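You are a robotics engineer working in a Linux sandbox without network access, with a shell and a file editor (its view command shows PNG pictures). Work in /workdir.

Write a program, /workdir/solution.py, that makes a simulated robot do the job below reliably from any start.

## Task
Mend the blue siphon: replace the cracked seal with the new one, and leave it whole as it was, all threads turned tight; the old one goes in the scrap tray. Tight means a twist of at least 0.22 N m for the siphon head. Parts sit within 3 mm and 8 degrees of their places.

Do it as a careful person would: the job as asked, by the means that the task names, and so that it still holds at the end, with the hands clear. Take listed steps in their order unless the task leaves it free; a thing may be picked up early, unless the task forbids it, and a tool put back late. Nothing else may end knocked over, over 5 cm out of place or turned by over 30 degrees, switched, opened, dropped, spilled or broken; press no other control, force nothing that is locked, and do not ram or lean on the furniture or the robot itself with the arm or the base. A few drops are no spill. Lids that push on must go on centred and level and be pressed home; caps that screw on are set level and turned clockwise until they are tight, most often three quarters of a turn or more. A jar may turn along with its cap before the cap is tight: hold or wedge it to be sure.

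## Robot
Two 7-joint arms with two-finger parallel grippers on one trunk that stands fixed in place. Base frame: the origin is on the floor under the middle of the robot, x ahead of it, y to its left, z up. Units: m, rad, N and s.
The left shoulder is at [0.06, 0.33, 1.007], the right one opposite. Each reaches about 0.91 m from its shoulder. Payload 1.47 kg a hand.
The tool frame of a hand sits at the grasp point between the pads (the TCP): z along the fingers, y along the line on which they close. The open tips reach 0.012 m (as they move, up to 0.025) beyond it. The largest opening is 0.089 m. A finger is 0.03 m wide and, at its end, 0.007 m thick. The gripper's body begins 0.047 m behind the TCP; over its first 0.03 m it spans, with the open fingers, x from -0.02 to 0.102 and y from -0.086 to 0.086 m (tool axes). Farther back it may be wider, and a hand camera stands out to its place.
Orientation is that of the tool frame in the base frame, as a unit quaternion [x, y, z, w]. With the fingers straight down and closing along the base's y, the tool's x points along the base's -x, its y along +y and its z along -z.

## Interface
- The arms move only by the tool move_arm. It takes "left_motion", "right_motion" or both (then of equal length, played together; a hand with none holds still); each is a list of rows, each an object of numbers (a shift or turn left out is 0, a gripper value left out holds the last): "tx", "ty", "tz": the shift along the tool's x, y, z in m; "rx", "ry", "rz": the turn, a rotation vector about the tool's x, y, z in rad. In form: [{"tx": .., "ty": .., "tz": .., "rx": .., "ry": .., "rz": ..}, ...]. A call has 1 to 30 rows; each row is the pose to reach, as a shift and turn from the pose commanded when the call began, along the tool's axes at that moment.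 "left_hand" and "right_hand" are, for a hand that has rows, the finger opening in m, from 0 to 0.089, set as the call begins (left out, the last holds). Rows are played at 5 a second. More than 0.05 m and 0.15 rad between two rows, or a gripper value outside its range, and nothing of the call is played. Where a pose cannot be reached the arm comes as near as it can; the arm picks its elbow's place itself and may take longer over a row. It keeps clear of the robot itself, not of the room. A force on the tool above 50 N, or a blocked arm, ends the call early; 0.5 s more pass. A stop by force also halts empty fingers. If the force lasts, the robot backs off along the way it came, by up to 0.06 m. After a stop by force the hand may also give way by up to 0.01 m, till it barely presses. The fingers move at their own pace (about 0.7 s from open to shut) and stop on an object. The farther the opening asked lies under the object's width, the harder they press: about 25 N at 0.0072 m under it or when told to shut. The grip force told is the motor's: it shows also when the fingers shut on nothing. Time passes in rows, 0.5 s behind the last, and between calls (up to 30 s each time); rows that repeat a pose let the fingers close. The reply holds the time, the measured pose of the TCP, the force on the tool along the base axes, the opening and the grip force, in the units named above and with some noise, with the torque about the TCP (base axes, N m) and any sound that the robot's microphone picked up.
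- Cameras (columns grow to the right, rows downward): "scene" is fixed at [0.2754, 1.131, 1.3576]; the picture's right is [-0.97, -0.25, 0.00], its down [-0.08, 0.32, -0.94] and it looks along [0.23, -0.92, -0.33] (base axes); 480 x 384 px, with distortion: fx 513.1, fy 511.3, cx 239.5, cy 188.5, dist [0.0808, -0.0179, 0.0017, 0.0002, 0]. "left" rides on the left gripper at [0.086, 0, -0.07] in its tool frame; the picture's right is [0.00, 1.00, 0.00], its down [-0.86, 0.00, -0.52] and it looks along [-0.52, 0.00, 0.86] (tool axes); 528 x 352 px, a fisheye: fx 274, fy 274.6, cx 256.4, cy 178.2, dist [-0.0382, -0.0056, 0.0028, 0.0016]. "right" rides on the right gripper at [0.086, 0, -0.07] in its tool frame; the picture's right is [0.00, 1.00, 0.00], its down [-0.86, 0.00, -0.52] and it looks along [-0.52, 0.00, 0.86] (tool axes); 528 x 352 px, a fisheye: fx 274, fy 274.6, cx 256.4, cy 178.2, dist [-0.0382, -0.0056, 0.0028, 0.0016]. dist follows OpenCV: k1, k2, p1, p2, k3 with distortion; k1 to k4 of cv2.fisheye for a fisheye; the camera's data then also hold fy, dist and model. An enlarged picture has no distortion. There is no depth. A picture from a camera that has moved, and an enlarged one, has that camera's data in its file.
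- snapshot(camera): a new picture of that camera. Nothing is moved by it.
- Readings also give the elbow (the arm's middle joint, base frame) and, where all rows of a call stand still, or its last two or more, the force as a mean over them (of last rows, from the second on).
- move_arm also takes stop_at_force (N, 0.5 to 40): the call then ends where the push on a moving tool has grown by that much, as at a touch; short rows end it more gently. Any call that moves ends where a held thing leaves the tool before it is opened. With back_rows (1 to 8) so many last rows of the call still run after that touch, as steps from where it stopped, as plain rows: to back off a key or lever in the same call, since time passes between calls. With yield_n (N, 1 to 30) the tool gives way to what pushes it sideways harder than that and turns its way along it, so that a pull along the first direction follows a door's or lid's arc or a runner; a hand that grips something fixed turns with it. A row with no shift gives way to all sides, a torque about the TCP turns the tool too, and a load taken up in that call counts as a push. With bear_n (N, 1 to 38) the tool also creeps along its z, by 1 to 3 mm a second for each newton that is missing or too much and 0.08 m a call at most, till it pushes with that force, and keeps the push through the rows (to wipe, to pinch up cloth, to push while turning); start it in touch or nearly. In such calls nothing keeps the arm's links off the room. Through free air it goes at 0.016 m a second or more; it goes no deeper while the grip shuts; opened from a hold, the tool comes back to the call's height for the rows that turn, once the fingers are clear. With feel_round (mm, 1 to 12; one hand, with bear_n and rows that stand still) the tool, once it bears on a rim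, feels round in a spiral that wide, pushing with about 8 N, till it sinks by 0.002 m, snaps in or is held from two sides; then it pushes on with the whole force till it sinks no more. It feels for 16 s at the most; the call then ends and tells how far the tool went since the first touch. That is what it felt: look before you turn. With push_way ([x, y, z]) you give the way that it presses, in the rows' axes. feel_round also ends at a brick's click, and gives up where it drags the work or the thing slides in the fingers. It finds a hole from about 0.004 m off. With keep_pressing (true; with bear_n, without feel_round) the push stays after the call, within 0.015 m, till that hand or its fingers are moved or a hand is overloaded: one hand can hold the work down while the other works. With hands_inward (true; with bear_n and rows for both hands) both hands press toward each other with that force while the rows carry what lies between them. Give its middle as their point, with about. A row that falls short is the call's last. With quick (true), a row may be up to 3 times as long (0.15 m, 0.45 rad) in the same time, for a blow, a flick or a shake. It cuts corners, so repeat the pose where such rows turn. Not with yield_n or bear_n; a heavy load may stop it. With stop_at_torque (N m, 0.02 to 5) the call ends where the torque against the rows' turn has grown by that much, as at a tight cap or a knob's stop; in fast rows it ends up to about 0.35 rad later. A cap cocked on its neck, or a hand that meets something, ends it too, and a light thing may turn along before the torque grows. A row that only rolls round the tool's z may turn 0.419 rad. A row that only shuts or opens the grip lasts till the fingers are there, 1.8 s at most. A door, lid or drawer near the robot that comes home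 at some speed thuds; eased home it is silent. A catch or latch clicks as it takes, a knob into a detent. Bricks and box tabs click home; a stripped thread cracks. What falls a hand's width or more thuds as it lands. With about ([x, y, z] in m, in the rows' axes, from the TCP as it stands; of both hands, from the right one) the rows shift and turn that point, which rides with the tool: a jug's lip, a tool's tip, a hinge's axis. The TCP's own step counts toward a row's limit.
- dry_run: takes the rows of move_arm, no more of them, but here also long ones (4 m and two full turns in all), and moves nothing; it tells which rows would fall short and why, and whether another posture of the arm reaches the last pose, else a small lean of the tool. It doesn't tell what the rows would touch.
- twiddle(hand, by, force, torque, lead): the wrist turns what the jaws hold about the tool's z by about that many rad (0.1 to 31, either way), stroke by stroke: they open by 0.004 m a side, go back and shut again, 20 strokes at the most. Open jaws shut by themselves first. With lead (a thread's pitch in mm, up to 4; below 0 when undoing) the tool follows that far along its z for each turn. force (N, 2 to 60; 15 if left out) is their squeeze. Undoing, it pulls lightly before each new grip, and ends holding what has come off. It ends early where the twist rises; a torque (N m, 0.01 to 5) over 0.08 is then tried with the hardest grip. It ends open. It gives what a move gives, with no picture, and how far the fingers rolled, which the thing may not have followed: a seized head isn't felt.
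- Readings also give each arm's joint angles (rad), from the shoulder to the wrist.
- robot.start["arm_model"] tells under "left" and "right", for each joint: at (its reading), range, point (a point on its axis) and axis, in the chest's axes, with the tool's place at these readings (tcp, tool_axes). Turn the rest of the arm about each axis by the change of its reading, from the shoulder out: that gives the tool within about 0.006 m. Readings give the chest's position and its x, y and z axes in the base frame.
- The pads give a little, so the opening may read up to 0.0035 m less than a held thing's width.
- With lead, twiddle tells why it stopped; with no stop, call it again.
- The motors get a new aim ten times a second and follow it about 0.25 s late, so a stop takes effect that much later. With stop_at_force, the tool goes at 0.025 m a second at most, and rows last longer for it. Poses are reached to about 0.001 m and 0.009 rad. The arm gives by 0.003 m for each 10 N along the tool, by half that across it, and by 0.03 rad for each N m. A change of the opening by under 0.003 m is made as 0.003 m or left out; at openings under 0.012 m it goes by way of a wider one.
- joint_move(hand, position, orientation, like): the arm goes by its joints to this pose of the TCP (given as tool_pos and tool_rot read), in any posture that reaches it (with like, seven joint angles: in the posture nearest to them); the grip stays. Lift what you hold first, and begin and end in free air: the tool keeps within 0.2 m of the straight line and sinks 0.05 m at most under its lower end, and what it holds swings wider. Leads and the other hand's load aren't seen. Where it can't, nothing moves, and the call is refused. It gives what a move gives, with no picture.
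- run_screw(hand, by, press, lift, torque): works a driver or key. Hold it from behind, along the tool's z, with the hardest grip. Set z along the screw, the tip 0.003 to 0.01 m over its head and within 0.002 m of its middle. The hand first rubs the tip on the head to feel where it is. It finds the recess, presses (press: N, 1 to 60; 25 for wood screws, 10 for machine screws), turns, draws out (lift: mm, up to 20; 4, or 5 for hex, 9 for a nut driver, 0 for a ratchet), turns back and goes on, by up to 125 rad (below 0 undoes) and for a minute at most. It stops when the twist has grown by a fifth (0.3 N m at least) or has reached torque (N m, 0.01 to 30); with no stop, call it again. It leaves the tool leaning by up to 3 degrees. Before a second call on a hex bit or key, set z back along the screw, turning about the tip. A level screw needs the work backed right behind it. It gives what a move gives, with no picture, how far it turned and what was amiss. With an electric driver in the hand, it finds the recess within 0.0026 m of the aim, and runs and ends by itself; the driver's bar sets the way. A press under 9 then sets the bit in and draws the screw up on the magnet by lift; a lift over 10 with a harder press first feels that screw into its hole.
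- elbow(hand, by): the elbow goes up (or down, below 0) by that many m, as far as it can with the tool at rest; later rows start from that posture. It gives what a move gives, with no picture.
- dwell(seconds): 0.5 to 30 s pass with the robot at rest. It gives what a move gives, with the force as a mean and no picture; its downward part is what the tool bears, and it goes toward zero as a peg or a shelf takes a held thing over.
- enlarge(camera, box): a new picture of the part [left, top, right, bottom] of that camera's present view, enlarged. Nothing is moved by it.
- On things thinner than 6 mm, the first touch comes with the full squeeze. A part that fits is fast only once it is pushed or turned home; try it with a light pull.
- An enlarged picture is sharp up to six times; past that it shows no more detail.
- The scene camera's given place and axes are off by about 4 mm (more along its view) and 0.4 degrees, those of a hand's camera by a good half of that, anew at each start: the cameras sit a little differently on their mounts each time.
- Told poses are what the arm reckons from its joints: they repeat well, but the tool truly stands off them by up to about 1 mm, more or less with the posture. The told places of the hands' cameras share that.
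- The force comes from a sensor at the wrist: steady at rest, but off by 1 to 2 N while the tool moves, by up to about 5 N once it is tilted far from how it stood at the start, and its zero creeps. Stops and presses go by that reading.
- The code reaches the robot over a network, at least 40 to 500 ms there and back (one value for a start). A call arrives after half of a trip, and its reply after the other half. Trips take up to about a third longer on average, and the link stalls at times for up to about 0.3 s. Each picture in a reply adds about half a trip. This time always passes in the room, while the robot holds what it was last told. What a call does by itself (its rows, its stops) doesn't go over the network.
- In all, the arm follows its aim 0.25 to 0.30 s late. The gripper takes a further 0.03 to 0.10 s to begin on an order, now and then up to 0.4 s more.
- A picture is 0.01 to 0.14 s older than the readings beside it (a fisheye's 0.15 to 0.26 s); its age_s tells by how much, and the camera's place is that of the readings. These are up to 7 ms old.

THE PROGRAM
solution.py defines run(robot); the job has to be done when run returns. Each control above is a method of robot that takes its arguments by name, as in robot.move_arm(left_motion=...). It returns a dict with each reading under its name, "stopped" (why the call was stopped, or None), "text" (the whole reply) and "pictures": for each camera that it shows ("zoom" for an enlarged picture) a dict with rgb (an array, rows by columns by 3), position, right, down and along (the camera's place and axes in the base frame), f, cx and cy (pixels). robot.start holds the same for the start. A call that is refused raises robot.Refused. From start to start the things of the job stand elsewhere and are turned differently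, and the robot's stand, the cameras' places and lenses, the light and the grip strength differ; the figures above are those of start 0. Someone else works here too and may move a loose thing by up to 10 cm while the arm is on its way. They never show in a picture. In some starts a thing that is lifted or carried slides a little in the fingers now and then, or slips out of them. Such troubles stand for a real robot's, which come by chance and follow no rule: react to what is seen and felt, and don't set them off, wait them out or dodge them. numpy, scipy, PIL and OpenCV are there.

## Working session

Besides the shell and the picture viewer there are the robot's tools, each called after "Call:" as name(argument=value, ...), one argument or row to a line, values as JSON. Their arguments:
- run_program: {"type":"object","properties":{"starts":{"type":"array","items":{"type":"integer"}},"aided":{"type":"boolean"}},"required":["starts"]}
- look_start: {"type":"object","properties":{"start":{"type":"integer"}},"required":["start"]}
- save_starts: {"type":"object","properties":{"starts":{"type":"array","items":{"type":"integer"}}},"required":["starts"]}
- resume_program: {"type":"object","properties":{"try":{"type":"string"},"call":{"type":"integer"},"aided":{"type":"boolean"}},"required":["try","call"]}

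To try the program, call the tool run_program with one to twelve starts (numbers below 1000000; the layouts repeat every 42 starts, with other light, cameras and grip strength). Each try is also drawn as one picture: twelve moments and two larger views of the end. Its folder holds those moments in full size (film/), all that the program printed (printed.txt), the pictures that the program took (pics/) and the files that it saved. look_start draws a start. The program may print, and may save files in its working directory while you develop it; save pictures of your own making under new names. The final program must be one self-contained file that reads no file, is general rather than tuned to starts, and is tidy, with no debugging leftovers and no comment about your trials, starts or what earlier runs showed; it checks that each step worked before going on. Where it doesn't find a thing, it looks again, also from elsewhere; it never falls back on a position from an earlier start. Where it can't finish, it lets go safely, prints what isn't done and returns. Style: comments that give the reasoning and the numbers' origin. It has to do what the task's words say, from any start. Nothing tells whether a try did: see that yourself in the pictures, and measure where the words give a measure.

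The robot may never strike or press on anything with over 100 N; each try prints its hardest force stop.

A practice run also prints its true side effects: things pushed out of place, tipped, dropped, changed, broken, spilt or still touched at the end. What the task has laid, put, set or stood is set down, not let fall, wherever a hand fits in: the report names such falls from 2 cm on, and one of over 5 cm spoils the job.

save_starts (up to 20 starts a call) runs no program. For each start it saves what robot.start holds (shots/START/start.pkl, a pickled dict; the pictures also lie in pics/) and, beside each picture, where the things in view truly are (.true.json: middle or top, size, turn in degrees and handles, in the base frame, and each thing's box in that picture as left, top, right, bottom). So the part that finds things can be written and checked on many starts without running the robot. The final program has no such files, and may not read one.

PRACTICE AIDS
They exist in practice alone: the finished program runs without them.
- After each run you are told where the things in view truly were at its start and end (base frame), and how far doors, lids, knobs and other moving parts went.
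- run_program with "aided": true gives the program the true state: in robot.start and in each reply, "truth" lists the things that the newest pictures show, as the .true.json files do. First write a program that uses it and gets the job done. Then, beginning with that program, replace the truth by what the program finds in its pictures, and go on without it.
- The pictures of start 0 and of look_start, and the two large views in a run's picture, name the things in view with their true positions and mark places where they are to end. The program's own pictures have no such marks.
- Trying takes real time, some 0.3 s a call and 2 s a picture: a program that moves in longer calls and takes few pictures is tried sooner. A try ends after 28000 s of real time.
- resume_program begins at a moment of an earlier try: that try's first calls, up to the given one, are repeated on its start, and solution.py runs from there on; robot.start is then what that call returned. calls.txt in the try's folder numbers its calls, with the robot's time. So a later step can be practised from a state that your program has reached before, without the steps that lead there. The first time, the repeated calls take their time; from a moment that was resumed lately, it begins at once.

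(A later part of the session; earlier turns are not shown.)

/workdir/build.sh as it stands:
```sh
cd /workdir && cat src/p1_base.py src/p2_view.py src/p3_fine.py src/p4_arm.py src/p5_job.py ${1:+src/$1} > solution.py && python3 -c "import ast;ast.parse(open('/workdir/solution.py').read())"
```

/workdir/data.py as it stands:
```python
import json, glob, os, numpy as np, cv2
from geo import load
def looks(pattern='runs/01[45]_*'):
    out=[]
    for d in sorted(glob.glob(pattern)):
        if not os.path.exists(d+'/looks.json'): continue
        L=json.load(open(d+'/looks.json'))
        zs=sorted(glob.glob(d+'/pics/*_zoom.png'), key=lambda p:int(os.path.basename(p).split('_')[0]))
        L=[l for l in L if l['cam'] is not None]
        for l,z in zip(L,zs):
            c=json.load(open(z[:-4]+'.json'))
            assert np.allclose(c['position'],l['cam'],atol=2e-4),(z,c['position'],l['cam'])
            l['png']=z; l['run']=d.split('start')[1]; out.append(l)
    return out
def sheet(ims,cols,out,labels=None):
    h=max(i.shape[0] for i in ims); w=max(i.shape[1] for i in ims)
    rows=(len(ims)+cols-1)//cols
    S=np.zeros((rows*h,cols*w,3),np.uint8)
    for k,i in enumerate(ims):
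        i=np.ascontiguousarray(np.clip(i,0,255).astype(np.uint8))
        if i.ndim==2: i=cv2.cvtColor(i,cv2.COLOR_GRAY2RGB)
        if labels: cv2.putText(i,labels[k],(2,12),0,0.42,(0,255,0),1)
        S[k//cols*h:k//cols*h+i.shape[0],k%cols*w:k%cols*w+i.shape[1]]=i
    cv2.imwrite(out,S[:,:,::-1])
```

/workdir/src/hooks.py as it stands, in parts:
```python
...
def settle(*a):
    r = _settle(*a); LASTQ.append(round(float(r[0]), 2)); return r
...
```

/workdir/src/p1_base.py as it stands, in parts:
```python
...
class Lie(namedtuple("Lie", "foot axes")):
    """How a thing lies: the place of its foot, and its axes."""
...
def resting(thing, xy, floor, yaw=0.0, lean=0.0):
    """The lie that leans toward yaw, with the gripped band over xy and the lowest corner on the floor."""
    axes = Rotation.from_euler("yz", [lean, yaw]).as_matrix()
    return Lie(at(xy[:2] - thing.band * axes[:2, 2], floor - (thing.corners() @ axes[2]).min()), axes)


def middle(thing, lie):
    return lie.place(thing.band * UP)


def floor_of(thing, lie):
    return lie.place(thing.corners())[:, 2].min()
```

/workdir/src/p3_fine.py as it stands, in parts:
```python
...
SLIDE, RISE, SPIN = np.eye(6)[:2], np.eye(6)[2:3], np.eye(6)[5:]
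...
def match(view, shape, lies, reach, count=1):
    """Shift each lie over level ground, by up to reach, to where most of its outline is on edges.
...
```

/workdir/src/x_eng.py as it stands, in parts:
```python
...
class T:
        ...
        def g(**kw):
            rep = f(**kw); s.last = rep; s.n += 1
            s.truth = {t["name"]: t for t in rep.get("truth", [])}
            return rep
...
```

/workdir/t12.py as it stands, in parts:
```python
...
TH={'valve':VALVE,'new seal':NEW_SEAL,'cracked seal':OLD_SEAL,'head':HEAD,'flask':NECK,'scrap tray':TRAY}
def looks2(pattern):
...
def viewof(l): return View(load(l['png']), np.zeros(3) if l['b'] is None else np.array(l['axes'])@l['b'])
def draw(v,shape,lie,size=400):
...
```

Call:
run_program(
  starts=[53,54,55,56,57,58,59,60,61,62,63,64],
  aided=true,
)

```text
start 53: the program ran to its end; ended at 671 s after 378 calls; force stops 0; side effects: ss bottle is still touched; ss head is still touched; picture: runs/056_start53/film.png
truly, at the start (base frame, m): siphon flask middle [0.597, 0.042, 0.829], turned -58.0 degrees; new seal middle [0.734, -0.078, 0.753], turned -121.0 degrees; siphon head middle [0.597, 0.042, 0.938], turned -58.0 degrees; scrap top [0.74, 0.155, 0.744], turned -90.0 degrees; grate bar middle [0.534, -0.28, 0.757], turned 0.0 degrees
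truly, at the end (base frame, m): siphon flask middle [0.598, 0.044, 0.829], turned -60.0 degrees; new seal middle [0.734, -0.078, 0.753], turned -121.0 degrees; siphon head middle [0.599, 0.044, 0.95], turned -32.0 degrees; scrap top [0.74, 0.155, 0.744], turned -90.0 degrees; scrap tray middle [0.74, 0.155, 0.754], turned -90.0 degrees; spares dish middle [0.734, -0.078, 0.746], turned -121.0 degrees; grate bar middle [0.606, -0.28, 0.757], turned 0.0 degrees; grate bar middle [0.57, -0.28, 0.757], turned 0.0 degrees; grate bar middle [0.642, -0.28, 0.757], turned 0.0 degrees; grate bar middle [0.534, -0.28, 0.757], turned 0.0 degrees; grate bar middle [0.678, -0.28, 0.757], turned 0.0 degrees; bar rest middle [0.66, -0.28, 0.746], turned -90.0 degrees; grate bar middle [0.714, -0.28, 0.757], turned 0.0 degrees; grate bar middle [0.75, -0.28, 0.757], turned 0.0 degrees; siphon leaflet middle [0.984, 0.016, 0.873], turned -90.0 degrees; grate bar middle [0.786, -0.28, 0.757], turned 0.0 degrees
{'top': 60, 'edge-in': 44, 'capture': 13, 'release': 60, 'rim': 16, 'feel': 16, 'drop': 18, 'regrip': 18, 'shift': 13, 'capture-loaded': 13}

start 54: the program ran to its end; ended at 699 s after 384 calls; force stops 0; side effects: ss bottle is still touched; picture: runs/056_start54/film.png
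truly, at the start (base frame, m): siphon flask middle [0.456, -0.127, 0.829], turned -110.0 degrees; new seal middle [0.53, -0.264, 0.753], turned -75.0 degrees; siphon head middle [0.456, -0.128, 0.938], turned -110.0 degrees; scrap top [0.615, -0.06, 0.744], turned 36.0 degrees; grate bar middle [0.434, -0.43, 0.757], turned 0.0 degrees; grate bar middle [0.47, -0.43, 0.757], turned 0.0 degrees; grate bar middle [0.506, -0.43, 0.757], turned 0.0 degrees; spares dish middle [0.53, -0.264, 0.746], turned -75.0 degrees; grate bar middle [0.542, -0.43, 0.757], turned 0.0 degrees; grate bar middle [0.578, -0.43, 0.757], turned 0.0 degrees; bar rest middle [0.56, -0.43, 0.746], turned -90.0 degrees
truly, at the end (base frame, m): siphon flask middle [0.454, -0.132, 0.829], turned -107.0 degrees; new seal middle [0.53, -0.264, 0.753], turned -75.0 degrees; siphon head middle [0.454, -0.132, 0.947], turned -80.0 degrees; scrap top [0.615, -0.06, 0.744], turned 36.0 degrees; spares dish middle [0.53, -0.264, 0.746], turned -75.0 degrees; scrap tray middle [0.615, -0.06, 0.754], turned 36.0 degrees; grate bar middle [0.47, -0.43, 0.757], turned 0.0 degrees; grate bar middle [0.434, -0.43, 0.757], turned 0.0 degrees; grate bar middle [0.506, -0.43, 0.757], turned 0.0 degrees; grate bar middle [0.542, -0.43, 0.757], turned 0.0 degrees; bar rest middle [0.56, -0.43, 0.746], turned -90.0 degrees; grate bar middle [0.578, -0.43, 0.757], turned 0.0 degrees; grate bar middle [0.614, -0.43, 0.757], turned 0.0 degrees; grate bar middle [0.65, -0.43, 0.757], turned 0.0 degrees; grate bar middle [0.686, -0.43, 0.757], turned 0.0 degrees; siphon leaflet middle [0.893, -0.127, 0.873], turned -90.0 degrees
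{'top': 60, 'edge-in': 57, 'capture': 22, 'release': 60, 'drop': 20, 'regrip': 20, 'rim': 3, 'feel': 3, 'shift': 15, 'capture-loaded': 15}

start 55: the program ran to its end; ended at 772 s after 367 calls; force stops 0; side effects: ss bottle is still touched; ss head is still touched; picture: runs/056_start55/film.png
truly, at the start (base frame, m): siphon flask middle [0.501, 0.158, 0.829], turned -84.0 degrees; new seal middle [0.49, -0.067, 0.753], turned -88.0 degrees; siphon head middle [0.501, 0.157, 0.938], turned -84.0 degrees; scrap top [0.64, 0.155, 0.744], turned -90.0 degrees; spares dish middle [0.49, -0.067, 0.746], turned -88.0 degrees
truly, at the end (base frame, m): siphon flask middle [0.498, 0.168, 0.833], turned -79.0 degrees; new seal middle [0.49, -0.067, 0.753], turned -88.0 degrees; siphon head middle [0.498, 0.166, 0.951], turned -64.0 degrees; scrap top [0.64, 0.155, 0.744], turned -90.0 degrees; scrap tray middle [0.64, 0.155, 0.754], turned -90.0 degrees; spares dish middle [0.49, -0.067, 0.746], turned -88.0 degrees; siphon leaflet middle [0.912, 0.01, 0.873], turned -90.0 degrees
{'top': 60, 'rim': 20, 'feel': 20, 'release': 60, 'edge-in': 40, 'drop': 15, 'regrip': 15, 'capture': 17, 'shift': 8, 'capture-loaded': 8}

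start 56: the program ran to its end; ended at 683 s after 368 calls; force stops 0; side effects: ss bottle is still touched; ss head is still touched; picture: runs/056_start56/film.png
truly, at the start (base frame, m): siphon flask middle [0.55, 0.139, 0.829], turned -70.0 degrees; new seal middle [0.509, -0.058, 0.753], turned -72.0 degrees; siphon head middle [0.55, 0.139, 0.938], turned -70.0 degrees; scrap top [0.686, 0.103, 0.744], turned -106.0 degrees; spares dish middle [0.509, -0.058, 0.746], turned -72.0 degrees; grate bar middle [0.484, -0.23, 0.757], turned 0.0 degrees; grate bar middle [0.52, -0.23, 0.757], turned 0.0 degrees
truly, at the end (base frame, m): siphon flask middle [0.549, 0.143, 0.83], turned -68.0 degrees; new seal middle [0.509, -0.058, 0.753], turned -72.0 degrees; siphon head middle [0.55, 0.145, 0.951], turned -39.0 degrees; scrap top [0.686, 0.103, 0.744], turned -106.0 degrees; scrap tray middle [0.686, 0.103, 0.754], turned -106.0 degrees; spares dish middle [0.509, -0.058, 0.746], turned -72.0 degrees; siphon leaflet middle [0.933, 0.054, 0.873], turned -95.0 degrees; grate bar middle [0.556, -0.23, 0.757], turned 0.0 degrees; grate bar middle [0.52, -0.23, 0.757], turned 0.0 degrees; grate bar middle [0.592, -0.23, 0.757], turned 0.0 degrees; grate bar middle [0.484, -0.23, 0.757], turned 0.0 degrees; grate bar middle [0.628, -0.23, 0.757], turned 0.0 degrees; bar rest middle [0.61, -0.23, 0.746], turned -90.0 degrees; grate bar middle [0.664, -0.23, 0.757], turned 0.0 degrees; grate bar middle [0.7, -0.23, 0.757], turned 0.0 degrees; grate bar middle [0.736, -0.23, 0.757], turned 0.0 degrees
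{'top': 60, 'rim': 21, 'feel': 21, 'release': 60, 'edge-in': 39, 'drop': 14, 'regrip': 14, 'capture': 16, 'shift': 9, 'capture-loaded': 9}

start 57: the program ran to its end; ended at 720 s after 384 calls; force stops 0; side effects: ss bottle is still touched; ss head is still touched; picture: runs/056_start57/film.png
truly, at the start (base frame, m): siphon flask middle [0.382, -0.073, 0.829], turned -93.0 degrees; new seal middle [0.377, -0.184, 0.753], turned -86.0 degrees; siphon head middle [0.382, -0.073, 0.938], turned -93.0 degrees; scrap top [0.532, -0.065, 0.744], turned 28.0 degrees
truly, at the end (base frame, m): siphon flask middle [0.383, -0.073, 0.829], turned -91.0 degrees; new seal middle [0.377, -0.184, 0.753], turned -86.0 degrees; siphon head middle [0.383, -0.073, 0.947], turned -68.0 degrees; scrap top [0.532, -0.065, 0.744], turned 28.0 degrees; spares dish middle [0.377, -0.184, 0.746], turned -86.0 degrees; scrap tray middle [0.532, -0.065, 0.754], turned 28.0 degrees; grate bar middle [0.384, -0.38, 0.757], turned 0.0 degrees; grate bar middle [0.42, -0.38, 0.757], turned 0.0 degrees; grate bar middle [0.456, -0.38, 0.757], turned 0.0 degrees; grate bar middle [0.492, -0.38, 0.757], turned 0.0 degrees; bar rest middle [0.51, -0.38, 0.746], turned -90.0 degrees; grate bar middle [0.528, -0.38, 0.757], turned 0.0 degrees; grate bar middle [0.564, -0.38, 0.757], turned 0.0 degrees; grate bar middle [0.6, -0.38, 0.757], turned 0.0 degrees; grate bar middle [0.636, -0.38, 0.757], turned 0.0 degrees
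{'top': 60, 'edge-in': 57, 'capture': 22, 'release': 60, 'drop': 20, 'regrip': 20, 'rim': 3, 'feel': 3, 'shift': 15, 'capture-loaded': 15}

start 58: the program ran to its end; ended at 755 s after 381 calls; force stops 0; side effects: ss bottle is still touched; ss head is still touched; picture: runs/056_start58/film.png
truly, at the start (base frame, m): siphon flask middle [0.42, 0.042, 0.829], turned -61.0 degrees; new seal middle [0.553, -0.085, 0.753], turned -91.0 degrees; siphon head middle [0.42, 0.042, 0.938], turned -61.0 degrees; scrap top [0.575, 0.052, 0.744], turned -72.0 degrees
truly, at the end (base frame, m): siphon flask middle [0.415, 0.047, 0.829], turned -59.0 degrees; new seal middle [0.553, -0.085, 0.753], turned -91.0 degrees; siphon head middle [0.416, 0.047, 0.95], turned 19.0 degrees; scrap top [0.575, 0.052, 0.744], turned -72.0 degrees; scrap tray middle [0.575, 0.052, 0.754], turned -72.0 degrees; spares dish middle [0.553, -0.085, 0.746], turned -91.0 degrees; grate bar middle [0.42, -0.28, 0.757], turned 0.0 degrees; grate bar middle [0.384, -0.28, 0.757], turned 0.0 degrees; grate bar middle [0.456, -0.28, 0.757], turned 0.0 degrees; grate bar middle [0.492, -0.28, 0.757], turned 0.0 degrees; bar rest middle [0.51, -0.28, 0.746], turned -90.0 degrees; grate bar middle [0.528, -0.28, 0.757], turned 0.0 degrees; grate bar middle [0.564, -0.28, 0.757], turned 0.0 degrees; grate bar middle [0.6, -0.28, 0.757], turned 0.0 degrees; grate bar middle [0.636, -0.28, 0.757], turned 0.0 degrees; siphon leaflet middle [0.856, 0.004, 0.873], turned -87.0 degrees
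{'top': 60, 'rim': 23, 'feel': 23, 'release': 60, 'edge-in': 37, 'drop': 17, 'regrip': 17, 'capture': 11, 'shift': 9, 'capture-loaded': 9}

start 59: the program ran to its end; ended at 719 s after 370 calls; force stops 0; side effects: ss bottle is still touched; ss head is still touched; picture: runs/056_start59/film.png
truly, at the start (base frame, m): siphon flask middle [0.614, 0.008, 0.829], turned -68.0 degrees; new seal middle [0.735, -0.049, 0.753], turned -90.0 degrees; siphon head middle [0.614, 0.007, 0.938], turned -68.0 degrees; scrap top [0.74, 0.105, 0.744], turned -90.0 degrees
truly, at the end (base frame, m): siphon flask middle [0.616, 0.013, 0.83], turned -67.0 degrees; new seal middle [0.735, -0.049, 0.753], turned -90.0 degrees; siphon head middle [0.619, 0.012, 0.951], turned -59.0 degrees; scrap top [0.74, 0.105, 0.744], turned -90.0 degrees; spares dish middle [0.735, -0.049, 0.746], turned -90.0 degrees; scrap tray middle [0.74, 0.105, 0.754], turned -90.0 degrees; siphon leaflet middle [0.964, -0.039, 0.873], turned -93.0 degrees; grate bar middle [0.606, -0.33, 0.757], turned 0.0 degrees; grate bar middle [0.642, -0.33, 0.757], turned 0.0 degrees; grate bar middle [0.57, -0.33, 0.757], turned 0.0 degrees; grate bar middle [0.678, -0.33, 0.757], turned 0.0 degrees; bar rest middle [0.66, -0.33, 0.746], turned -90.0 degrees; grate bar middle [0.534, -0.33, 0.757], turned 0.0 degrees; grate bar middle [0.714, -0.33, 0.757], turned 0.0 degrees; grate bar middle [0.75, -0.33, 0.757], turned 0.0 degrees; grate bar middle [0.786, -0.33, 0.757], turned 0.0 degrees
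{'top': 60, 'edge-in': 44, 'capture': 18, 'release': 60, 'rim': 16, 'feel': 16, 'drop': 16, 'regrip': 16, 'shift': 10, 'capture-loaded': 10}

start 60: the program ran to its end; ended at 701 s after 380 calls; force stops 0; side effects: ss bottle is still touched; ss head is still touched; picture: runs/056_start60/film.png
truly, at the start (base frame, m): siphon flask middle [0.675, -0.065, 0.829], turned -88.0 degrees; new seal middle [0.636, -0.255, 0.753], turned -79.0 degrees; siphon head middle [0.675, -0.066, 0.938], turned -88.0 degrees; scrap top [0.499, -0.114, 0.744], turned 128.0 degrees; scrap tray middle [0.499, -0.114, 0.754], turned 128.0 degrees; grate bar middle [0.434, -0.43, 0.757], turned 0.0 degrees; grate bar middle [0.47, -0.43, 0.757], turned 0.0 degrees
truly, at the end (base frame, m): siphon flask middle [0.674, -0.066, 0.829], turned -84.0 degrees; new seal middle [0.636, -0.255, 0.753], turned -79.0 degrees; siphon head middle [0.675, -0.066, 0.951], turned -44.0 degrees; scrap top [0.499, -0.114, 0.744], turned 128.0 degrees; scrap tray middle [0.499, -0.114, 0.754], turned 128.0 degrees; spares dish middle [0.636, -0.255, 0.746], turned -79.0 degrees; siphon leaflet middle [0.912, -0.139, 0.873], turned -89.0 degrees; grate bar middle [0.686, -0.43, 0.757], turned 0.0 degrees; grate bar middle [0.65, -0.43, 0.757], turned 0.0 degrees; ripe lemon middle [0.96, -0.17, 1.212], turned -90.0 degrees; grate bar middle [0.614, -0.43, 0.757], turned 0.0 degrees; grate bar middle [0.578, -0.43, 0.757], turned 0.0 degrees; bar rest middle [0.56, -0.43, 0.746], turned -90.0 degrees; grate bar middle [0.542, -0.43, 0.757], turned 0.0 degrees; grate bar middle [0.506, -0.43, 0.757], turned 0.0 degrees; grate bar middle [0.47, -0.43, 0.757], turned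 0.0 degrees
{'top': 60, 'edge-in': 52, 'capture': 19, 'release': 60, 'drop': 20, 'regrip': 20, 'rim': 8, 'feel': 8, 'shift': 13, 'capture-loaded': 13}

start 61: the program ran to its end; ended at 819 s after 386 calls; force stops 0; side effects: ss bottle is still touched; ss head is still touched; picture: runs/056_start61/film.png
truly, at the start (base frame, m): siphon flask middle [0.482, 0.099, 0.829], turned -67.0 degrees; new seal middle [0.583, -0.153, 0.753], turned -90.0 degrees; siphon head middle [0.482, 0.098, 0.938], turned -67.0 degrees; scrap top [0.629, -0.014, 0.744], turned -28.0 degrees; grate bar middle [0.434, -0.33, 0.757], turned 0.0 degrees; spares dish middle [0.583, -0.153, 0.746], turned -90.0 degrees; grate bar middle [0.47, -0.33, 0.757], turned 0.0 degrees
truly, at the end (base frame, m): siphon flask middle [0.477, 0.101, 0.831], turned -59.0 degrees; new seal middle [0.583, -0.153, 0.753], turned -90.0 degrees; siphon head middle [0.474, 0.098, 0.949], turned -29.0 degrees; scrap top [0.629, -0.014, 0.744], turned -28.0 degrees; scrap tray middle [0.629, -0.014, 0.754], turned -28.0 degrees; spares dish middle [0.583, -0.153, 0.746], turned -90.0 degrees; grate bar middle [0.47, -0.33, 0.757], turned 0.0 degrees; grate bar middle [0.506, -0.33, 0.757], turned 0.0 degrees; grate bar middle [0.434, -0.33, 0.757], turned 0.0 degrees
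{'top': 60, 'rim': 8, 'feel': 8, 'release': 60, 'edge-in': 52, 'drop': 20, 'regrip': 20, 'capture': 17, 'shift': 15, 'capture-loaded': 15}

start 62: the program ran to its end; ended at 696 s after 375 calls; force stops 0; side effects: ss bottle is still touched; ss head is still touched; picture: runs/056_start62/film.png
truly, at the start (base frame, m): siphon flask middle [0.452, -0.028, 0.829], turned -121.0 degrees; new seal middle [0.485, -0.167, 0.753], turned -88.0 degrees; siphon head middle [0.452, -0.029, 0.938], turned -121.0 degrees; scrap top [0.64, 0.055, 0.744], turned -90.0 degrees
truly, at the end (base frame, m): siphon flask middle [0.449, -0.028, 0.829], turned -117.0 degrees; new seal middle [0.485, -0.167, 0.753], turned -88.0 degrees; siphon head middle [0.45, -0.027, 0.951], turned -72.0 degrees; scrap top [0.64, 0.055, 0.744], turned -90.0 degrees; spares dish middle [0.485, -0.167, 0.746], turned -88.0 degrees; scrap tray middle [0.64, 0.055, 0.754], turned -90.0 degrees; grate bar middle [0.434, -0.38, 0.757], turned 0.0 degrees; grate bar middle [0.47, -0.38, 0.757], turned 0.0 degrees; grate bar middle [0.506, -0.38, 0.757], turned 0.0 degrees; grate bar middle [0.542, -0.38, 0.757], turned 0.0 degrees; bar rest middle [0.56, -0.38, 0.746], turned -90.0 degrees; grate bar middle [0.578, -0.38, 0.757], turned 0.0 degrees; grate bar middle [0.614, -0.38, 0.757], turned 0.0 degrees; siphon leaflet middle [0.869, -0.084, 0.873], turned -89.0 degrees; grate bar middle [0.65, -0.38, 0.757], turned 0.0 degrees; grate bar middle [0.686, -0.38, 0.757], turned 0.0 degrees
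{'top': 60, 'edge-in': 46, 'capture': 17, 'release': 60, 'drop': 16, 'regrip': 16, 'rim': 14, 'feel': 14, 'shift': 13, 'capture-loaded': 13}

start 63: the program ran to its end; ended at 670 s after 368 calls; force stops 0; side effects: ss bottle is still touched; ss head is still touched; picture: runs/056_start63/film.png
truly, at the start (base frame, m): siphon flask middle [0.569, 0.092, 0.829], turned -77.0 degrees; new seal middle [0.699, -0.14, 0.753], turned -121.0 degrees; siphon head middle [0.569, 0.091, 0.938], turned -77.0 degrees; scrap top [0.74, 0.105, 0.744], turned -90.0 degrees
truly, at the end (base frame, m): siphon flask middle [0.566, 0.098, 0.829], turned -78.0 degrees; new seal middle [0.699, -0.14, 0.753], turned -121.0 degrees; siphon head middle [0.567, 0.098, 0.95], turned -29.0 degrees; scrap top [0.74, 0.105, 0.744], turned -90.0 degrees; scrap tray middle [0.74, 0.105, 0.754], turned -90.0 degrees; spares dish middle [0.699, -0.14, 0.746], turned -121.0 degrees; grate bar middle [0.57, -0.33, 0.757], turned 0.0 degrees; grate bar middle [0.534, -0.33, 0.757], turned 0.0 degrees; grate bar middle [0.606, -0.33, 0.757], turned 0.0 degrees
{'top': 60, 'edge-in': 39, 'capture': 16, 'release': 60, 'drop': 16, 'regrip': 16, 'shift': 7, 'capture-loaded': 7, 'rim': 21, 'feel': 21}

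start 64: the program ran to its end; ended at 718 s after 365 calls; force stops 0; side effects: ss bottle is still touched; ss head is still touched; picture: runs/056_start64/film.png
truly, at the start (base frame, m): siphon flask middle [0.516, -0.02, 0.829], turned -46.0 degrees; new seal middle [0.674, -0.021, 0.753], turned -111.0 degrees; siphon head middle [0.516, -0.02, 0.938], turned -46.0 degrees; scrap top [0.69, 0.105, 0.744], turned -90.0 degrees; grate bar middle [0.484, -0.33, 0.757], turned 0.0 degrees; grate bar middle [0.52, -0.33, 0.757], turned 0.0 degrees
truly, at the end (base frame, m): siphon flask middle [0.513, -0.023, 0.829], turned -46.0 degrees; new seal middle [0.674, -0.021, 0.753], turned -111.0 degrees; siphon head middle [0.514, -0.023, 0.951], turned 3.0 degrees; scrap top [0.69, 0.105, 0.744], turned -90.0 degrees; spares dish middle [0.674, -0.021, 0.746], turned -111.0 degrees; scrap tray middle [0.69, 0.105, 0.754], turned -90.0 degrees; grate bar middle [0.52, -0.33, 0.757], turned 0.0 degrees; grate bar middle [0.484, -0.33, 0.757], turned 0.0 degrees; grate bar middle [0.556, -0.33, 0.757], turned 0.0 degrees; grate bar middle [0.592, -0.33, 0.757], turned 0.0 degrees; bar rest middle [0.61, -0.33, 0.746], turned -90.0 degrees; grate bar middle [0.628, -0.33, 0.757], turned 0.0 degrees; grate bar middle [0.664, -0.33, 0.757], turned 0.0 degrees; grate bar middle [0.7, -0.33, 0.757], turned 0.0 degrees; siphon leaflet middle [0.906, -0.037, 0.873], turned -96.0 degrees; grate bar middle [0.736, -0.33, 0.757], turned 0.0 degrees
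{'top': 60, 'edge-in': 37, 'capture': 15, 'release': 60, 'drop': 14, 'regrip': 14, 'rim': 23, 'feel': 23, 'shift': 8, 'capture-loaded': 8}
```

```bash
cd /workdir; grep -B1 KICK runs/056_start*/log.txt | cut -c10-260
```

```text
(no output)
```

```bash
cd /workdir; for s in 53 54 55 57 59 60 61 62 63 64; do echo == $s; awk '/move cracked seal tray/{f=1} f' runs/043_start$s/log.txt | grep -E "look . (flask|new seal|valve)|tap|short" | awk '{ if ($2=="look") { if ($0 ~ / 7[45][0-9]\.?[0-9]? *\] y/) next; sub(/ y .*q/," q"); sub(/dguess.*err/,"err") } print }' | uniq -f1 | cut -c1-120; done 2>&1 | head -130; tail -4 runs/056_start60/log.txt | cut -c1-200; tail -2 runs/056_start61/log.txt | cut -c1-200
```

```text
== 53
195 look r flask yaw -265 [594.5  41.9 829. ] q [1.0] err [-1.5 -1.1  0. ] -58.00 0
200   tap [ 0.2 -0.2] -0.10
205 look r new seal yaw -255 [594.   41.8 920.2] q [1.0] err [-1.  -0.2  0.2] -77.00 0
221 look r new seal yaw -255 [593.8  41.9 920.2] q [1.0] err [-1.2 -0.1  0.2] -77.00 0
225   tap [0.3 0.2] -0.02
230 look r valve yaw -245 [593.   42.1 935.7] q [1.0] err [-1.  -0.9 -0.3] -22.00 0
247 look l valve yaw 295 [593.6  41.7 935.7] q [1.0] err [-0.4 -1.3 -0.3] -22.00 0
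252 look l valve yaw 295 [593.6  41.4 934.4] q [0.95] err [-0.4 -1.6 -1.6] -22.00 0
258 look l valve yaw 295 [593.5  41.5 935.6] q [1.0] err [-0.5 -1.5 -0.4] -21.00 0
263 short 8.15 [ 0.4 -0.7]
264 short 1.65 [0.8 0.9]
== 54
183 look r flask yaw -103 [ 455.5 -128.6  829. ] q [1.0] err [ 0.5 -0.6  0. ] -109.00 0
188   tap [0.2 0.3] -0.20
193 look r new seal yaw -103 [ 456.5 -128.8  919.8] q [0.76] err [ 0.5 -0.8 -0.2] -76.00 0
209 look r new seal yaw -103 [ 456.2 -128.9  919.8] q [0.75] err [ 0.2 -0.9 -0.2] -76.00 0
213   tap [-0.1  0.1] -0.02
218 look r valve yaw -103 [ 456.9 -128.8  934.9] q [1.0] err [-0.1 -0.8 -1.1] -110.00 0
236 look r valve yaw -117 [ 456.9 -128.6  934.6] q [0.98] err [-0.1 -0.6 -1.4] -110.00 0
241 look r valve yaw -117 [ 456.9 -128.7  934.8] q [0.99] err [-0.1 -0.7 -1.2] -110.00 0
247 look r valve yaw -117 [ 454.7 -129.7  934.9] q [1.0] err [ 0.7 -0.7 -1.1] -110.00 0
252 short 6.45 [ 0.3 -0.1]
253 short 0.35 [0.9 1.3]
== 55
184 look l flask yaw 299 [500.  158.1 829. ] q [1.0] err [-1.   0.1  0. ] -83.00 0
189   tap [ 0.4 -0.6] -0.05
194 look l new seal yaw 299 [500.1 157.4 920.4] q [0.87] err [-0.9  0.4  0.4] -86.00 0
210 look l new seal yaw 279 [500.1 157.2 920.1] q [0.8] err [-0.9  0.2  0.1] -86.00 0
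214   tap [ 0.6 -0. ] 0.29
219 look l valve yaw 279 [500.  156.9 934.2] q [0.94] err [-1.  -0.1 -1.8] -73.00 0
235 look l valve yaw 270 [500.2 156.8 934.5] q [0.93] err [-0.8 -0.2 -1.5] -73.00 0
240 look l valve yaw 270 [500.1 157.  934.8] q [0.94] err [-0.9 -0.  -1.2] -73.00 0
246 look l valve yaw 270 [499.  157.3 935.4] q [0.96] err [-1.   0.3 -0.6] -73.00 0
251 short 6.05 [ 0.4 -0.2]
252 short 0.05 [1.3 0.4]
== 57
190 look r flask yaw -301 [382.4 -71.5 829. ] q [1.0] err [0.4 1.5 0. ] -91.00 0
195   tap [ 0.3 -0. ] 6.68
197   tap [-0.9 -0.4] 6.28
199   tap [-0.2  0.8] 6.38
201   tap [-0. -1.] 6.08
203   tap [1.1 1. ] 6.18
205   tap [ 1.9 -0.8] 6.18
207   tap [-1.6  1.6] 6.48
209   tap [-2.   0.1] 5.88
211   tap [0.1 2.6] 6.08
213   tap [-0.7 -1.4] -0.92
218 look r new seal yaw -301 [382.5 -71.7 920. ] q [1.0] err [0.5 1.3 0. ] -80.00 0
233 look r new seal yaw -301 [382.5 -71.5 920. ] q [1.0] err [0.5 1.5 0. ] -80.00 0
237   tap [-0.1  0.1] 4.49
239   tap [ 1.1 -0.3] 5.89
241   tap [-0.4 -1. ] -0.11
246 look r valve yaw -301 [382.4 -71.8 935.3] q [1.0] err [ 0.4  1.2 -0.7] -91.00 0
265 look r valve yaw -98 [381.3 -73.8 934.3] q [1.0] err [-0.7 -0.8 -1.7] -91.00 0
270 look r valve yaw -98 [381.3 -74.  934.4] q [1.0] err [-0.7 -1.  -1.6] -91.00 0
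276 look r valve yaw -98 [380.5 -74.3 934.5] q [1.0] err [-0.5 -1.3 -1.5] -91.00 0
281 short -0.35 [0.6 0.2]
== 59
201 look r flask yaw -178 [612.1   9.  829. ] q [1.0] err [0.1 1.  0. ] -68.00 0
206   tap [0.1 0.8] 6.94
208   tap [ 0.  -0.3] -0.16
213 look r new seal yaw -179 [612.4   9.4 920.5] q [0.96] err [0.4 0.4 0.5] -92.00 0
223 look r valve NONE None
246 look r new seal yaw -78 [612.1   9.5 920.6] q [0.91] err [0.1 0.5 0.6] -92.00 0
250   tap [0.5 0.2] 0.28
255 look r valve yaw -79 [612.    9.6 935. ] q [0.95] err [-0.   0.6 -1. ] -65.00 0
273 look l valve yaw 267 [611.8   8.6 934.4] q [0.95] err [-0.2 -0.4 -1.6] -65.00 0
278 look l valve yaw 267 [611.8   8.6 935.1] q [0.97] err [-0.2 -0.4 -0.9] -65.00 0
284 look l valve yaw 267 [610.3   9.3 935.6] q [0.97] err [-0.7  0.3 -0.4] -65.00 0
289 short 6.05 [ 0.1 -0.1]
290 short -0.05 [1.8 0.5]
== 60
181 look r flask yaw -57 [673.5 -66.6 829. ] q [1.0] err [-0.5 -0.6  0. ] -88.00 0
186   tap [-0.3  0.4] -0.02
191 look r new seal yaw -67 [672.5 -67.  920.4] q [0.83] err [-0.5 -1.   0.4] -93.00 0
207 look r new seal yaw -67 [672.8 -66.9 920.5] q [0.84] err [-0.2 -0.9  0.5] -93.00 0
211   tap [-0.1 -0. ] 0.29
216 look r valve yaw -67 [672.  -67.  935.6] q [0.98] err [-0.  -1.  -0.4] -89.00 0
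233 look r valve yaw -95 [671.7 -67.  935.6] q [1.0] err [-0.3 -1.  -0.4] -89.00 0
238 look r valve yaw -95 [671.6 -66.8 935.4] q [1.0] err [-0.4 -0.8 -0.6] -89.00 0
244 look r valve yaw -95 [670.9 -67.2 935.3] q [1.0] err [-0.1 -1.2 -0.7] -89.00 0
249 short 0.25 [-0.   0.1]
== 61
182 look l flask yaw 281 [481. 100. 829.] q [1.0] err [0. 1. 0.] -66.00 0
187   tap [-0.1  0.2] 0.50
192 look l new seal yaw 281 [481.9  99.3 917.5] q [0.85] err [-0.1 -0.7 -2.5] -90.00 0
208 look l new seal yaw 281 [481.9  99.7 918.5] q [0.74] err [-0.1 -0.3 -1.5] -90.00 0
212   tap [0.2 0. ] 5.78
214   tap [-1.  -0.6] 0.58
219 look l valve yaw 282 [481.6  99.3 934.8] q [0.98] err [-0.4  0.3 -1.2] -65.00 0
235 look l valve yaw 288 [481.5  99.3 934.5] q [0.93] err [-0.5  0.3 -1.5] -65.00 0
240 look l valve yaw 288 [481.3  99.3 935.2] q [0.94] err [-0.7  0.3 -0.8] -65.00 0
246 look l valve yaw 288 [480.3 100.1 935.9] q [0.98] err [ 0.3  0.1 -0.1] -65.00 0
251 short 0.35 [-0.1 -0.5]
== 62
188 look r flask yaw -182 [450.3 -29.3 829. ] q [1.0] err [-0.7 -0.3  0. ] -120.00 0
193   tap [0.2 0.3] -0.24
198 look r new seal yaw -182 [450.5 -29.7 920.6] q [1.0] err [-0.5 -0.7  0.6] -91.00 0
215 look r new seal yaw -142 [450.9 -30.4 920.8] q [1.0] err [-0.1 -1.4  0.8] -91.00 0
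219   tap [-0.3  0.2] -0.02
224 look r valve yaw -142 [450.4 -30.7 935. ] q [1.0] err [-0.6 -0.7 -1. ] -180.00 0
240 look r valve yaw -127 [450.7 -31.  934.5] q [1.0] err [-0.3 -1.  -1.5] -180.00 0
245 look r valve yaw -127 [450.6 -30.7 934.9] q [1.0] err [-0.4 -0.7 -1.1] -180.00 0
251 look r valve yaw -127 [449.3 -31.5 935. ] q [1.0] err [-0.7 -0.5 -1. ] -180.00 0
256 short 6.05 [1.1 0.4]
257 short 0.05 [0.3 1.6]
== 63
207 look r flask yaw -250 [566.2  90.5 829. ] q [1.0] err [-0.8 -1.5  0. ] -77.00 0
212   tap [-0.1  0.3] 7.18
214   tap [ 0.8 -0.4] -0.12
219 look r new seal yaw -240 [565.8  90.2 920.9] q [1.0] err [-1.2 -1.8  0.9] -67.00 0
236 look r new seal yaw -240 [565.8  90.3 920.8] q [1.0] err [-1.2 -1.7  0.8] -67.00 0
240   tap [0.4 0.4] -0.21
245 look r valve yaw -230 [565.2  89.9 936. ] q [1.0] err [-0.8 -1.1  0. ] -76.00 0
263 look l valve yaw 98 [564.7  91.5 935.8] q [1.0] err [-1.3  0.5 -0.2] -76.00 0
268 look l valve yaw 98 [564.7  91.1 935.7] q [1.0] err [-1.3  0.1 -0.3] -76.00 0
274 look l valve yaw 98 [562.9  92.2 936.1] q [1.0] err [-1.1 -0.8  0.1] -75.00 0
279 short 6.65 [ 0.7 -0.2]
280 short 0.25 [ 2.9 -0.9]
== 64
196 look l flask yaw 292 [515.9 -21.  829. ] q [1.0] err [ 0.9 -0.   0. ] -46.00 0
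201   tap [-0.1 -0.6] 0.18
206 look l new seal yaw 292 [515.7 -21.4 921.1] q [0.96] err [ 0.7 -0.4  1.1] -110.00 0
221 look l new seal yaw 212 [516.  -21.4 921.1] q [0.97] err [ 1.  -0.4  1.1] -110.00 0
225   tap [-0.1 -0. ] 0.09
230 look l valve yaw 212 [516.6 -22.  936.6] q [1.0] err [ 0.6 -0.   0.6] -47.00 0
248 look r valve yaw -232 [515.5 -22.8 936.7] q [1.0] err [-0.5 -0.8  0.7] -47.00 0
253 look r valve yaw -232 [515.3 -22.9 936.4] q [1.0] err [-0.7 -0.9  0.4] -47.00 0
259 look r valve yaw -232 [514.8 -23.4 936.7] q [1.0] err [-0.2 -1.4  0.7] -46.00 0
 59 top [0.  0.3 9.5] F[-0.2, 0.0, -0.7] H[-1.5, 1.7, -1.7] 675,-66,829 y-84 t0 | 675,-67,920 y-85 t0 | 674,-67,936 y-84 t0 | 675,-66,957 y-43 t0  
 59 rim [-1.   0.6  5.9] F[0.3, 0.6, 0.4] H[-1.1, 1.2, -1.7] 674,-66,829 y-84 t0 | 674,-67,920 y-85 t0 | 674,-67,935 y-84 t0 | 674,-66,953 y-44 t0 S 
 59 feel [ 0.2  0.2 -0.6] F[-0.9, 0.2, 0.5] H[-0.3, 1.2, -1.8] 675,-66,829 y-84 t0 | 675,-67,920 y-85 t0 | 674,-67,936 y-84 t0 | 675,-66,947 y-44 t0 S [('the right tool went since the first touch', [0
 59 release [0.2 0.1 4. ] F[-0.2, 0.2, -0.8] H[-0.9, 1.4, -1.7] 674,-66,829 y-84 t0 | 674,-67,920 y-85 t0 | 674,-67,936 y-84 t0 | 675,-66,951 y-44 t0  
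 59 capture-loaded [0.  0.2 0.3] F[3.4, 1.4, -3.2] H[-0.9, -2.3, 3.6] 477,100,830 y-59 t2 | 475,97,921 y-59 t2 | - | 475,97,948 y-29 t2  
 59 release [-0.4  1.4  1.1] F[4.0, -0.1, -11.2] H[-1.3, -1.5, 4.9] 477,101,831 y-59 t2 | 475,98,922 y-59 t2 | - | 474,98,949 y-29 t2  
```

```bash
cd /workdir; awk '($1>=144 && $1<=149) || ($1>=173 && $1<=190) || ($1>=199 && $1<=214)' runs/043_start60/moves.txt | sed -e 's/q\[.*el\[[^]]*\]//' | cut -c1-170; awk '{print $NF}' runs/056_start*/log.txt | head -1; grep -h -o "\[(.*" runs/056_start*/log.txt | grep -v "first touch" | sort | uniq -c | sort -rn | head
```

```text
144 t282.3 r n5 [0.673, -0.0669, 0.9634] yaw -47.0 tilt -0.2 F[0.3, 0.0, 0.3] T[-0.01, 0.05, 0.02] w0.0516 0.1   []
145 t284.1 r n5 [0.6729, -0.0671, 0.9436] yaw -46.5 tilt 0.3 F[0.0, 0.2, 0.7] T[-0.04, -0.01, 0.02] w0.0516 0.1   []
146 t285.8 r n4 [0.6726, -0.0671, 0.9435] yaw -46.5 tilt 0.3 F[0.8, 1.5, 1.6] T[-0.03, 0.0, 0.01] w0.0303 4.1   []
147 t287.5 r n5 [0.6724, -0.0675, 0.9557] yaw -46.8 tilt -0.2 F[0.0, 0.2, 0.3] T[-0.04, 0.0, 0.01] w0.0309 4.4   []
148 t289.0 r n4 [0.6725, -0.0677, 0.9885] yaw -46.8 tilt -0.2 F[0.3, 0.7, 0.1] T[-0.1, 0.04, 0.01] w0.0309 4.3   []
149 t291.3 r n7 [0.5251, -0.1349, 0.9887] yaw -46.8 tilt 0.0 F[0.0, 0.5, 0.5] T[-0.08, 0.0, 0.01] w0.0309 4.4   []
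173 t325.1 r n5 [0.6364, -0.2559, 0.7966] yaw -43.2 tilt -0.1 F[-0.2, 0.3, 0.5] T[-0.06, -0.03, 0.01] w0.0525 0.0   []
174 t326.9 r n5 [0.6362, -0.2558, 0.7769] yaw -43.2 tilt -0.1 F[0.5, 0.1, 0.8] T[-0.03, 0.08, 0.01] w0.0525 0.0   []
175 t328.8 r n4 [0.636, -0.2558, 0.777] yaw -43.2 tilt -0.2 F[0.2, 0.3, 1.8] T[-0.05, 0.02, 0.02] w0.0303 5.0   []
176 t330.5 r n5 [0.6367, -0.256, 0.7885] yaw -43.2 tilt -0.1 F[-0.1, 0.6, 0.1] T[-0.11, -0.01, 0.01] w0.0303 5.3   []
177 t332.1 r n4 [0.636, -0.2557, 0.8211] yaw -43.2 tilt -0.1 F[0.2, 0.4, 0.1] T[-0.07, 0.04, 0.01] w0.0303 4.8   []
178 t334.2 r n7 [0.6367, -0.2559, 0.9737] yaw -42.8 tilt 0.3 F[-0.2, 0.4, -0.3] T[-0.07, -0.03, 0.01] w0.0303 5.2   []
179 t336.3 r n7 [0.7036, -0.1131, 0.9736] yaw -56.9 tilt -0.2 F[-0.1, 0.2, 0.3] T[-0.04, -0.02, 0.02] w0.0303 5.0   []
182 t339.1 r n1 [0.7023, -0.1137, 0.9844] yaw -56.9 tilt -0.1 F[0.0, 0.7, 0.0] T[-0.11, -0.01, 0.0] w0.0303 5.0   []
183 t340.5 r n3 [0.6733, -0.0671, 0.9838] yaw -56.9 tilt -0.2 F[0.0, -0.1, 0.2] T[-0.03, 0.02, 0.01] w0.0303 5.0   []
184 t342.0 r n4 [0.6738, -0.0665, 0.9691] yaw -56.8 tilt -0.1 F[0.1, 0.6, 0.3] T[-0.1, 0.01, 0.02] w0.0303 5.2   []
185 t343.7 r n5 [0.6736, -0.0664, 0.9551] yaw -56.8 tilt -0.1 F[0.1, 0.5, 0.2] T[-0.09, 0.02, 0.02] w0.0303 4.3   []
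186 t347.4 r n23 [0.6733, -0.0663, 0.944] yaw -56.8 tilt -0.1 F[-0.2, 0.4, 1.0] T[-0.09, 0.01, 0.02] w0.0303 5.0  stopped in row 15 (right hand): the force on the tool ch
187 t349.1 r n4 [0.6733, -0.0662, 0.944] yaw -56.8 tilt -0.1 F[0.0, 0.5, 0.4] T[-0.08, 0.01, 0.01] w0.0444 0.1   []
188 t350.8 r n5 [0.6731, -0.067, 0.9835] yaw -56.8 tilt -0.1 F[-0.2, 0.6, 0.0] T[-0.11, -0.03, 0.01] w0.0444 0.0   []
189 t351.9 r n2 [0.6951, -0.1166, 0.9945] yaw -66.9 tilt -0.1 F[0.0, 1.0, 0.6] T[-0.15, 0.01, 0.01] w0.0444 0.1   []
199 t364.4 r n5 [0.4359, -0.261, 0.7926] yaw -69.6 tilt -0.1 F[0.1, 0.6, 0.8] T[-0.1, 0.0, 0.02] w0.0444 0.0   []
200 t366.1 r n5 [0.4353, -0.2603, 0.773] yaw -69.6 tilt 0.1 F[0.1, 0.4, 0.8] T[-0.08, 0.01, 0.01] w0.0444 0.1   []
201 t368.2 r n4 [0.4354, -0.2603, 0.7731] yaw -69.2 tilt 0.1 F[0.1, 0.5, 0.9] T[-0.1, 0.04, 0.01] w0.0207 17.6   []
202 t369.9 r n5 [0.4356, -0.2612, 0.785] yaw -69.3 tilt 0.1 F[0.3, 0.5, -0.2] T[-0.08, 0.04, 0.01] w0.0207 18.5   []
203 t371.5 r n4 [0.4351, -0.261, 0.818] yaw -69.2 tilt 0.1 F[0.1, 0.8, -0.3] T[-0.14, 0.02, 0.01] w0.0207 18.1   []
204 t373.8 r n8 [0.435, -0.2613, 0.9941] yaw -69.2 tilt 0.1 F[0.2, 0.7, -0.1] T[-0.13, 0.03, 0.01] w0.0207 18.0   []
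205 t377.7 r n12 [0.6952, -0.1173, 0.9942] yaw -66.7 tilt -0.1 F[0.1, 0.5, -0.3] T[-0.08, 0.02, 0.01] w0.0207 18.0   []
208 t381.6 r n3 [0.6732, -0.0673, 0.9956] yaw -66.9 tilt -0.1 F[0.2, 0.4, 0.0] T[-0.08, 0.04, 0.01] w0.0207 17.8   []
209 t383.1 r n4 [0.6724, -0.0665, 0.981] yaw -66.9 tilt -0.1 F[0.3, 0.6, 0.2] T[-0.11, 0.05, 0.01] w0.0207 17.4   []
210 t384.8 r n5 [0.6727, -0.0663, 0.9673] yaw -66.9 tilt -0.1 F[0.2, 0.7, 0.5] T[-0.13, 0.03, 0.01] w0.0207 18.5   []
211 t388.5 r n23 [0.6725, -0.0669, 0.9564] yaw -66.9 tilt 0.3 F[-0.1, 0.3, 1.0] T[-0.07, 0.0, 0.02] w0.0207 17.7  stopped in row 15 (right hand): the force on the tool ch
212 t390.2 r n4 [0.6725, -0.0668, 0.9564] yaw -66.9 tilt 0.3 F[0.0, 0.5, 0.4] T[-0.08, 0.01, 0.01] w0.0345 0.0   []
213 t391.9 r n5 [0.6727, -0.0668, 0.9959] yaw -66.9 tilt 0.3 F[0.2, 0.5, 0.1] T[-0.09, 0.04, 0.01] w0.0345 0.1   []
214 t393.0 r n2 [0.6947, -0.1172, 1.0064] yaw -66.7 tilt 0.0 F[-0.2, 0.7, -0.1] T[-0.11, -0.03, 0.03] w0.0345 0.1   []
t0
```

```bash
cd /workdir; cat t12.py; grep -E "look . (valve|cracked seal|new seal)" runs/043_start5[68]/log.txt | grep -vE "lean 0 q \[(0\.[89]|1\.)" | cut -c10-200 | head -60
```

```text
from data import *
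import solution as S, sys
from solution import *
np.set_printoptions(precision=2,suppress=True,linewidth=200)
TH={'valve':VALVE,'new seal':NEW_SEAL,'cracked seal':OLD_SEAL,'head':HEAD,'flask':NECK,'scrap tray':TRAY}
def looks2(pattern):
    out=[]
    for d in sorted(glob.glob(pattern)):
        if not os.path.exists(d+'/looks.json'): continue
        zs=[(p,json.load(open(p[:-4]+'.json'))['position']) for p in sorted(glob.glob(d+'/pics/*_zoom.png'), key=lambda p:int(os.path.basename(p).split('_')[0]))]
        i=0
        for l in json.load(open(d+'/looks.json')):
            j=i
            while j<len(zs) and not np.allclose(zs[j][1],l['cam'],atol=1.5e-4): j+=1
            if j==len(zs): continue
            l['png']=zs[j][0]; i=j+1; l['run']=os.path.basename(d); out.append(l)
    return out
def viewof(l): return View(load(l['png']), np.zeros(3) if l['b'] is None else np.array(l['axes'])@l['b'])
def draw(v,shape,lie,size=400):
    im=cv2.resize(v.rgb,None,fx=2,fy=2,interpolation=cv2.INTER_CUBIC).copy()
    c,s=extent(shape,lie); P=Patch(v,shape,c,0.01,0.001)
    for t,pcs in shape.items():
        pts,_,_=P.outline(pcs,lie,0.002)
        for u in v.project(pts): cv2.circle(im,tuple(np.rint((u+.5)*2-.5).astype(int)),2,(0,255,0),-1)
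    u=v.project(c)*2; r=np.linalg.norm(v.project(c+[s*1.4,0,0])*2-u)
    M=np.array([[size/2/r,0,size/2-u[0]*size/2/r],[0,size/2/r,size/2-u[1]*size/2/r]])
    return cv2.warpAffine(im,M,(size,size),flags=cv2.INTER_AREA)
if __name__=='__main__':
    ims=[];lab=[]
    for l in looks2(sys.argv[1]):
        if l['kind']!=sys.argv[2]: continue
        v=viewof(l); th=TH[l['kind']]; g=Lie(np.array(l['guess']),np.array(l['gaxes']))
        lie=recognise(v,th,g,.025)
        if lie is None: ims.append(cv2.resize(v.rgb,(400,400))); lab.append('none'); continue
        ims.append(draw(v,(th.face if lie.upright else None) or th.shape,lie)); lab.append(f"{l['run']} {l['call']}")
    sheet(ims[:12],4,'/tmp/a.png',lab)
start56/log.txt:199 look l valve NONE None
start56/log.txt:263 look l valve yaw 285 [551.  135.1 935.9] y 83.9 lean 40 q [0.68] dguess [ -1.1 -10.6   3.4] err [ 0.  -2.9 -0.1] -70.00 0
start56/log.txt:366 look l valve yaw 285 [551.8 135.5 936.3] y 102.4 lean 34 q [0.58] dguess [ 1.8 -9.3  2.9] err [ 0.8 -2.5  0.3] -70.00 0
start56/log.txt:469 look l valve yaw 285 [551.9 134.6 936.4] y 93.3 lean 31 q [0.73] dguess [ 0.3 -8.4  2.7] err [ 0.9 -2.4  0.4] -70.00 0
start58/log.txt:133 look l valve yaw 241 [419.5  42.2 936.5] y -0.0 lean 0 q [0.74] dguess [-0.  -0.4  1. ] err [-0.5  0.2  1.5] -60.00 0
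start58/log.txt:155 look l cracked seal NONE ([0.419, 0.042, 0.92], 0)
start58/log.txt:161 look l cracked seal yaw 211 [418.7  40.9 922.1] y 35.4 lean 13 q [0.0] dguess [-6.2 -5.2  2.3] err [-0.3 -1.1  2.1] -59.00 0
start58/log.txt:167 look l cracked seal NONE ([0.419, 0.042, 0.92], 0)
start58/log.txt:173 look l cracked seal NONE ([0.419, 0.042, 0.92], 0)
start58/log.txt:176 look l cracked seal NONE ([0.419, 0.042, 0.92], 0)
start58/log.txt:179 look l cracked seal NONE None
start58/log.txt:187 look l cracked seal NONE None
start58/log.txt:190 look l cracked seal yaw 215 [416.8  44.  923.7] y -40.5 lean 26 q [0.0] dguess [-2.4  5.3  4.5] err [-2.2  2.   3.7] -59.00 0
start58/log.txt:273 look l valve yaw 141 [416.9  42.  936.3] y 1.2 lean 32 q [0.56] dguess [-8.7  0.2  2.8] err [-2.1  1.   0.3] -89.00 0
```

```bash
cd /workdir; sh build.sh; cat > t19.py <<'EOF'
from t12 import *
ims=[];lab=[]
want={'043_start56':[263,366,469],'043_start58':[133,155,161,167,173,176,190,273]}
for l in looks2('runs/043_start5[68]'):
    if l['call'] not in want[l['run']]: continue
    v=viewof(l); th=TH[l['kind']]; g=Lie(np.array(l['guess']),np.array(l['gaxes']))
    face=th.face or th.shape
    xy,fl=middle(th,g),floor_of(th,g)
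    sc,lie=match(v,face,[resting(th,xy,fl)],.025)[0]; sh,lie2=settle(v,face,lie,SLIDE,RISE); sh2,lie3=settle(v,face,lie,SLIDE)
    print(l['run'],l['call'],l['kind'],'score %.2f share %.2f'%(sc,sh),(lie2.foot-g.foot)*1000,'fixed z: %.2f'%sh2,(lie3.foot-g.foot)*1000)
    ims.append(draw(v,face,lie2,316)); lab.append(f"{l['run'][-2:]} {l['call']}")
sheet(ims[:12],4,'/tmp/a.png',lab)
EOF
python t19.py
```

```text
043_start56 263 valve score 0.73 share 0.00 [ 0. -2.  0.] fixed z: 0.92 [-0.12 -0.36  0.  ]
043_start56 366 valve score 0.76 share 0.59 [-0.37  0.84 11.47] fixed z: 0.86 [-0.23 -0.56  0.  ]
043_start56 469 valve score 0.76 share 0.51 [-0.47  0.83  9.39] fixed z: 0.85 [-0.21 -0.19  0.  ]
043_start58 133 valve score 0.93 share 0.74 [-0.01 -0.41  1.04] fixed z: 0.75 [-0.09 -0.68  0.  ]
043_start58 155 cracked seal score 0.46 share 0.31 [ 6.25 10.65  9.04] fixed z: 0.27 [3.18 9.99 0.  ]
043_start58 161 cracked seal score 0.46 share 0.28 [ 3.73  7.66 10.25] fixed z: 0.25 [0.03 6.54 0.  ]
043_start58 167 cracked seal score 0.45 share 0.28 [ 6.89 13.3   4.46] fixed z: 0.28 [ 4.68 12.64 -2.32]
043_start58 173 cracked seal score 0.45 share 0.21 [-23.21   5.21   2.67] fixed z: 0.22 [-23.14   5.4    0.  ]
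043_start58 176 cracked seal score 0.47 share 0.31 [ 2.92  8.35 10.9 ] fixed z: 0.24 [-0.76  7.18  0.  ]
043_start58 190 cracked seal score 0.46 share 0.28 [ 5.42 11.06  3.14] fixed z: 0.29 [ 4.43 10.84  0.  ]
043_start58 273 valve score 0.65 share 0.51 [ 0.44 -0.98 10.54] fixed z: 0.68 [-0.34  0.08  0.  ]
```

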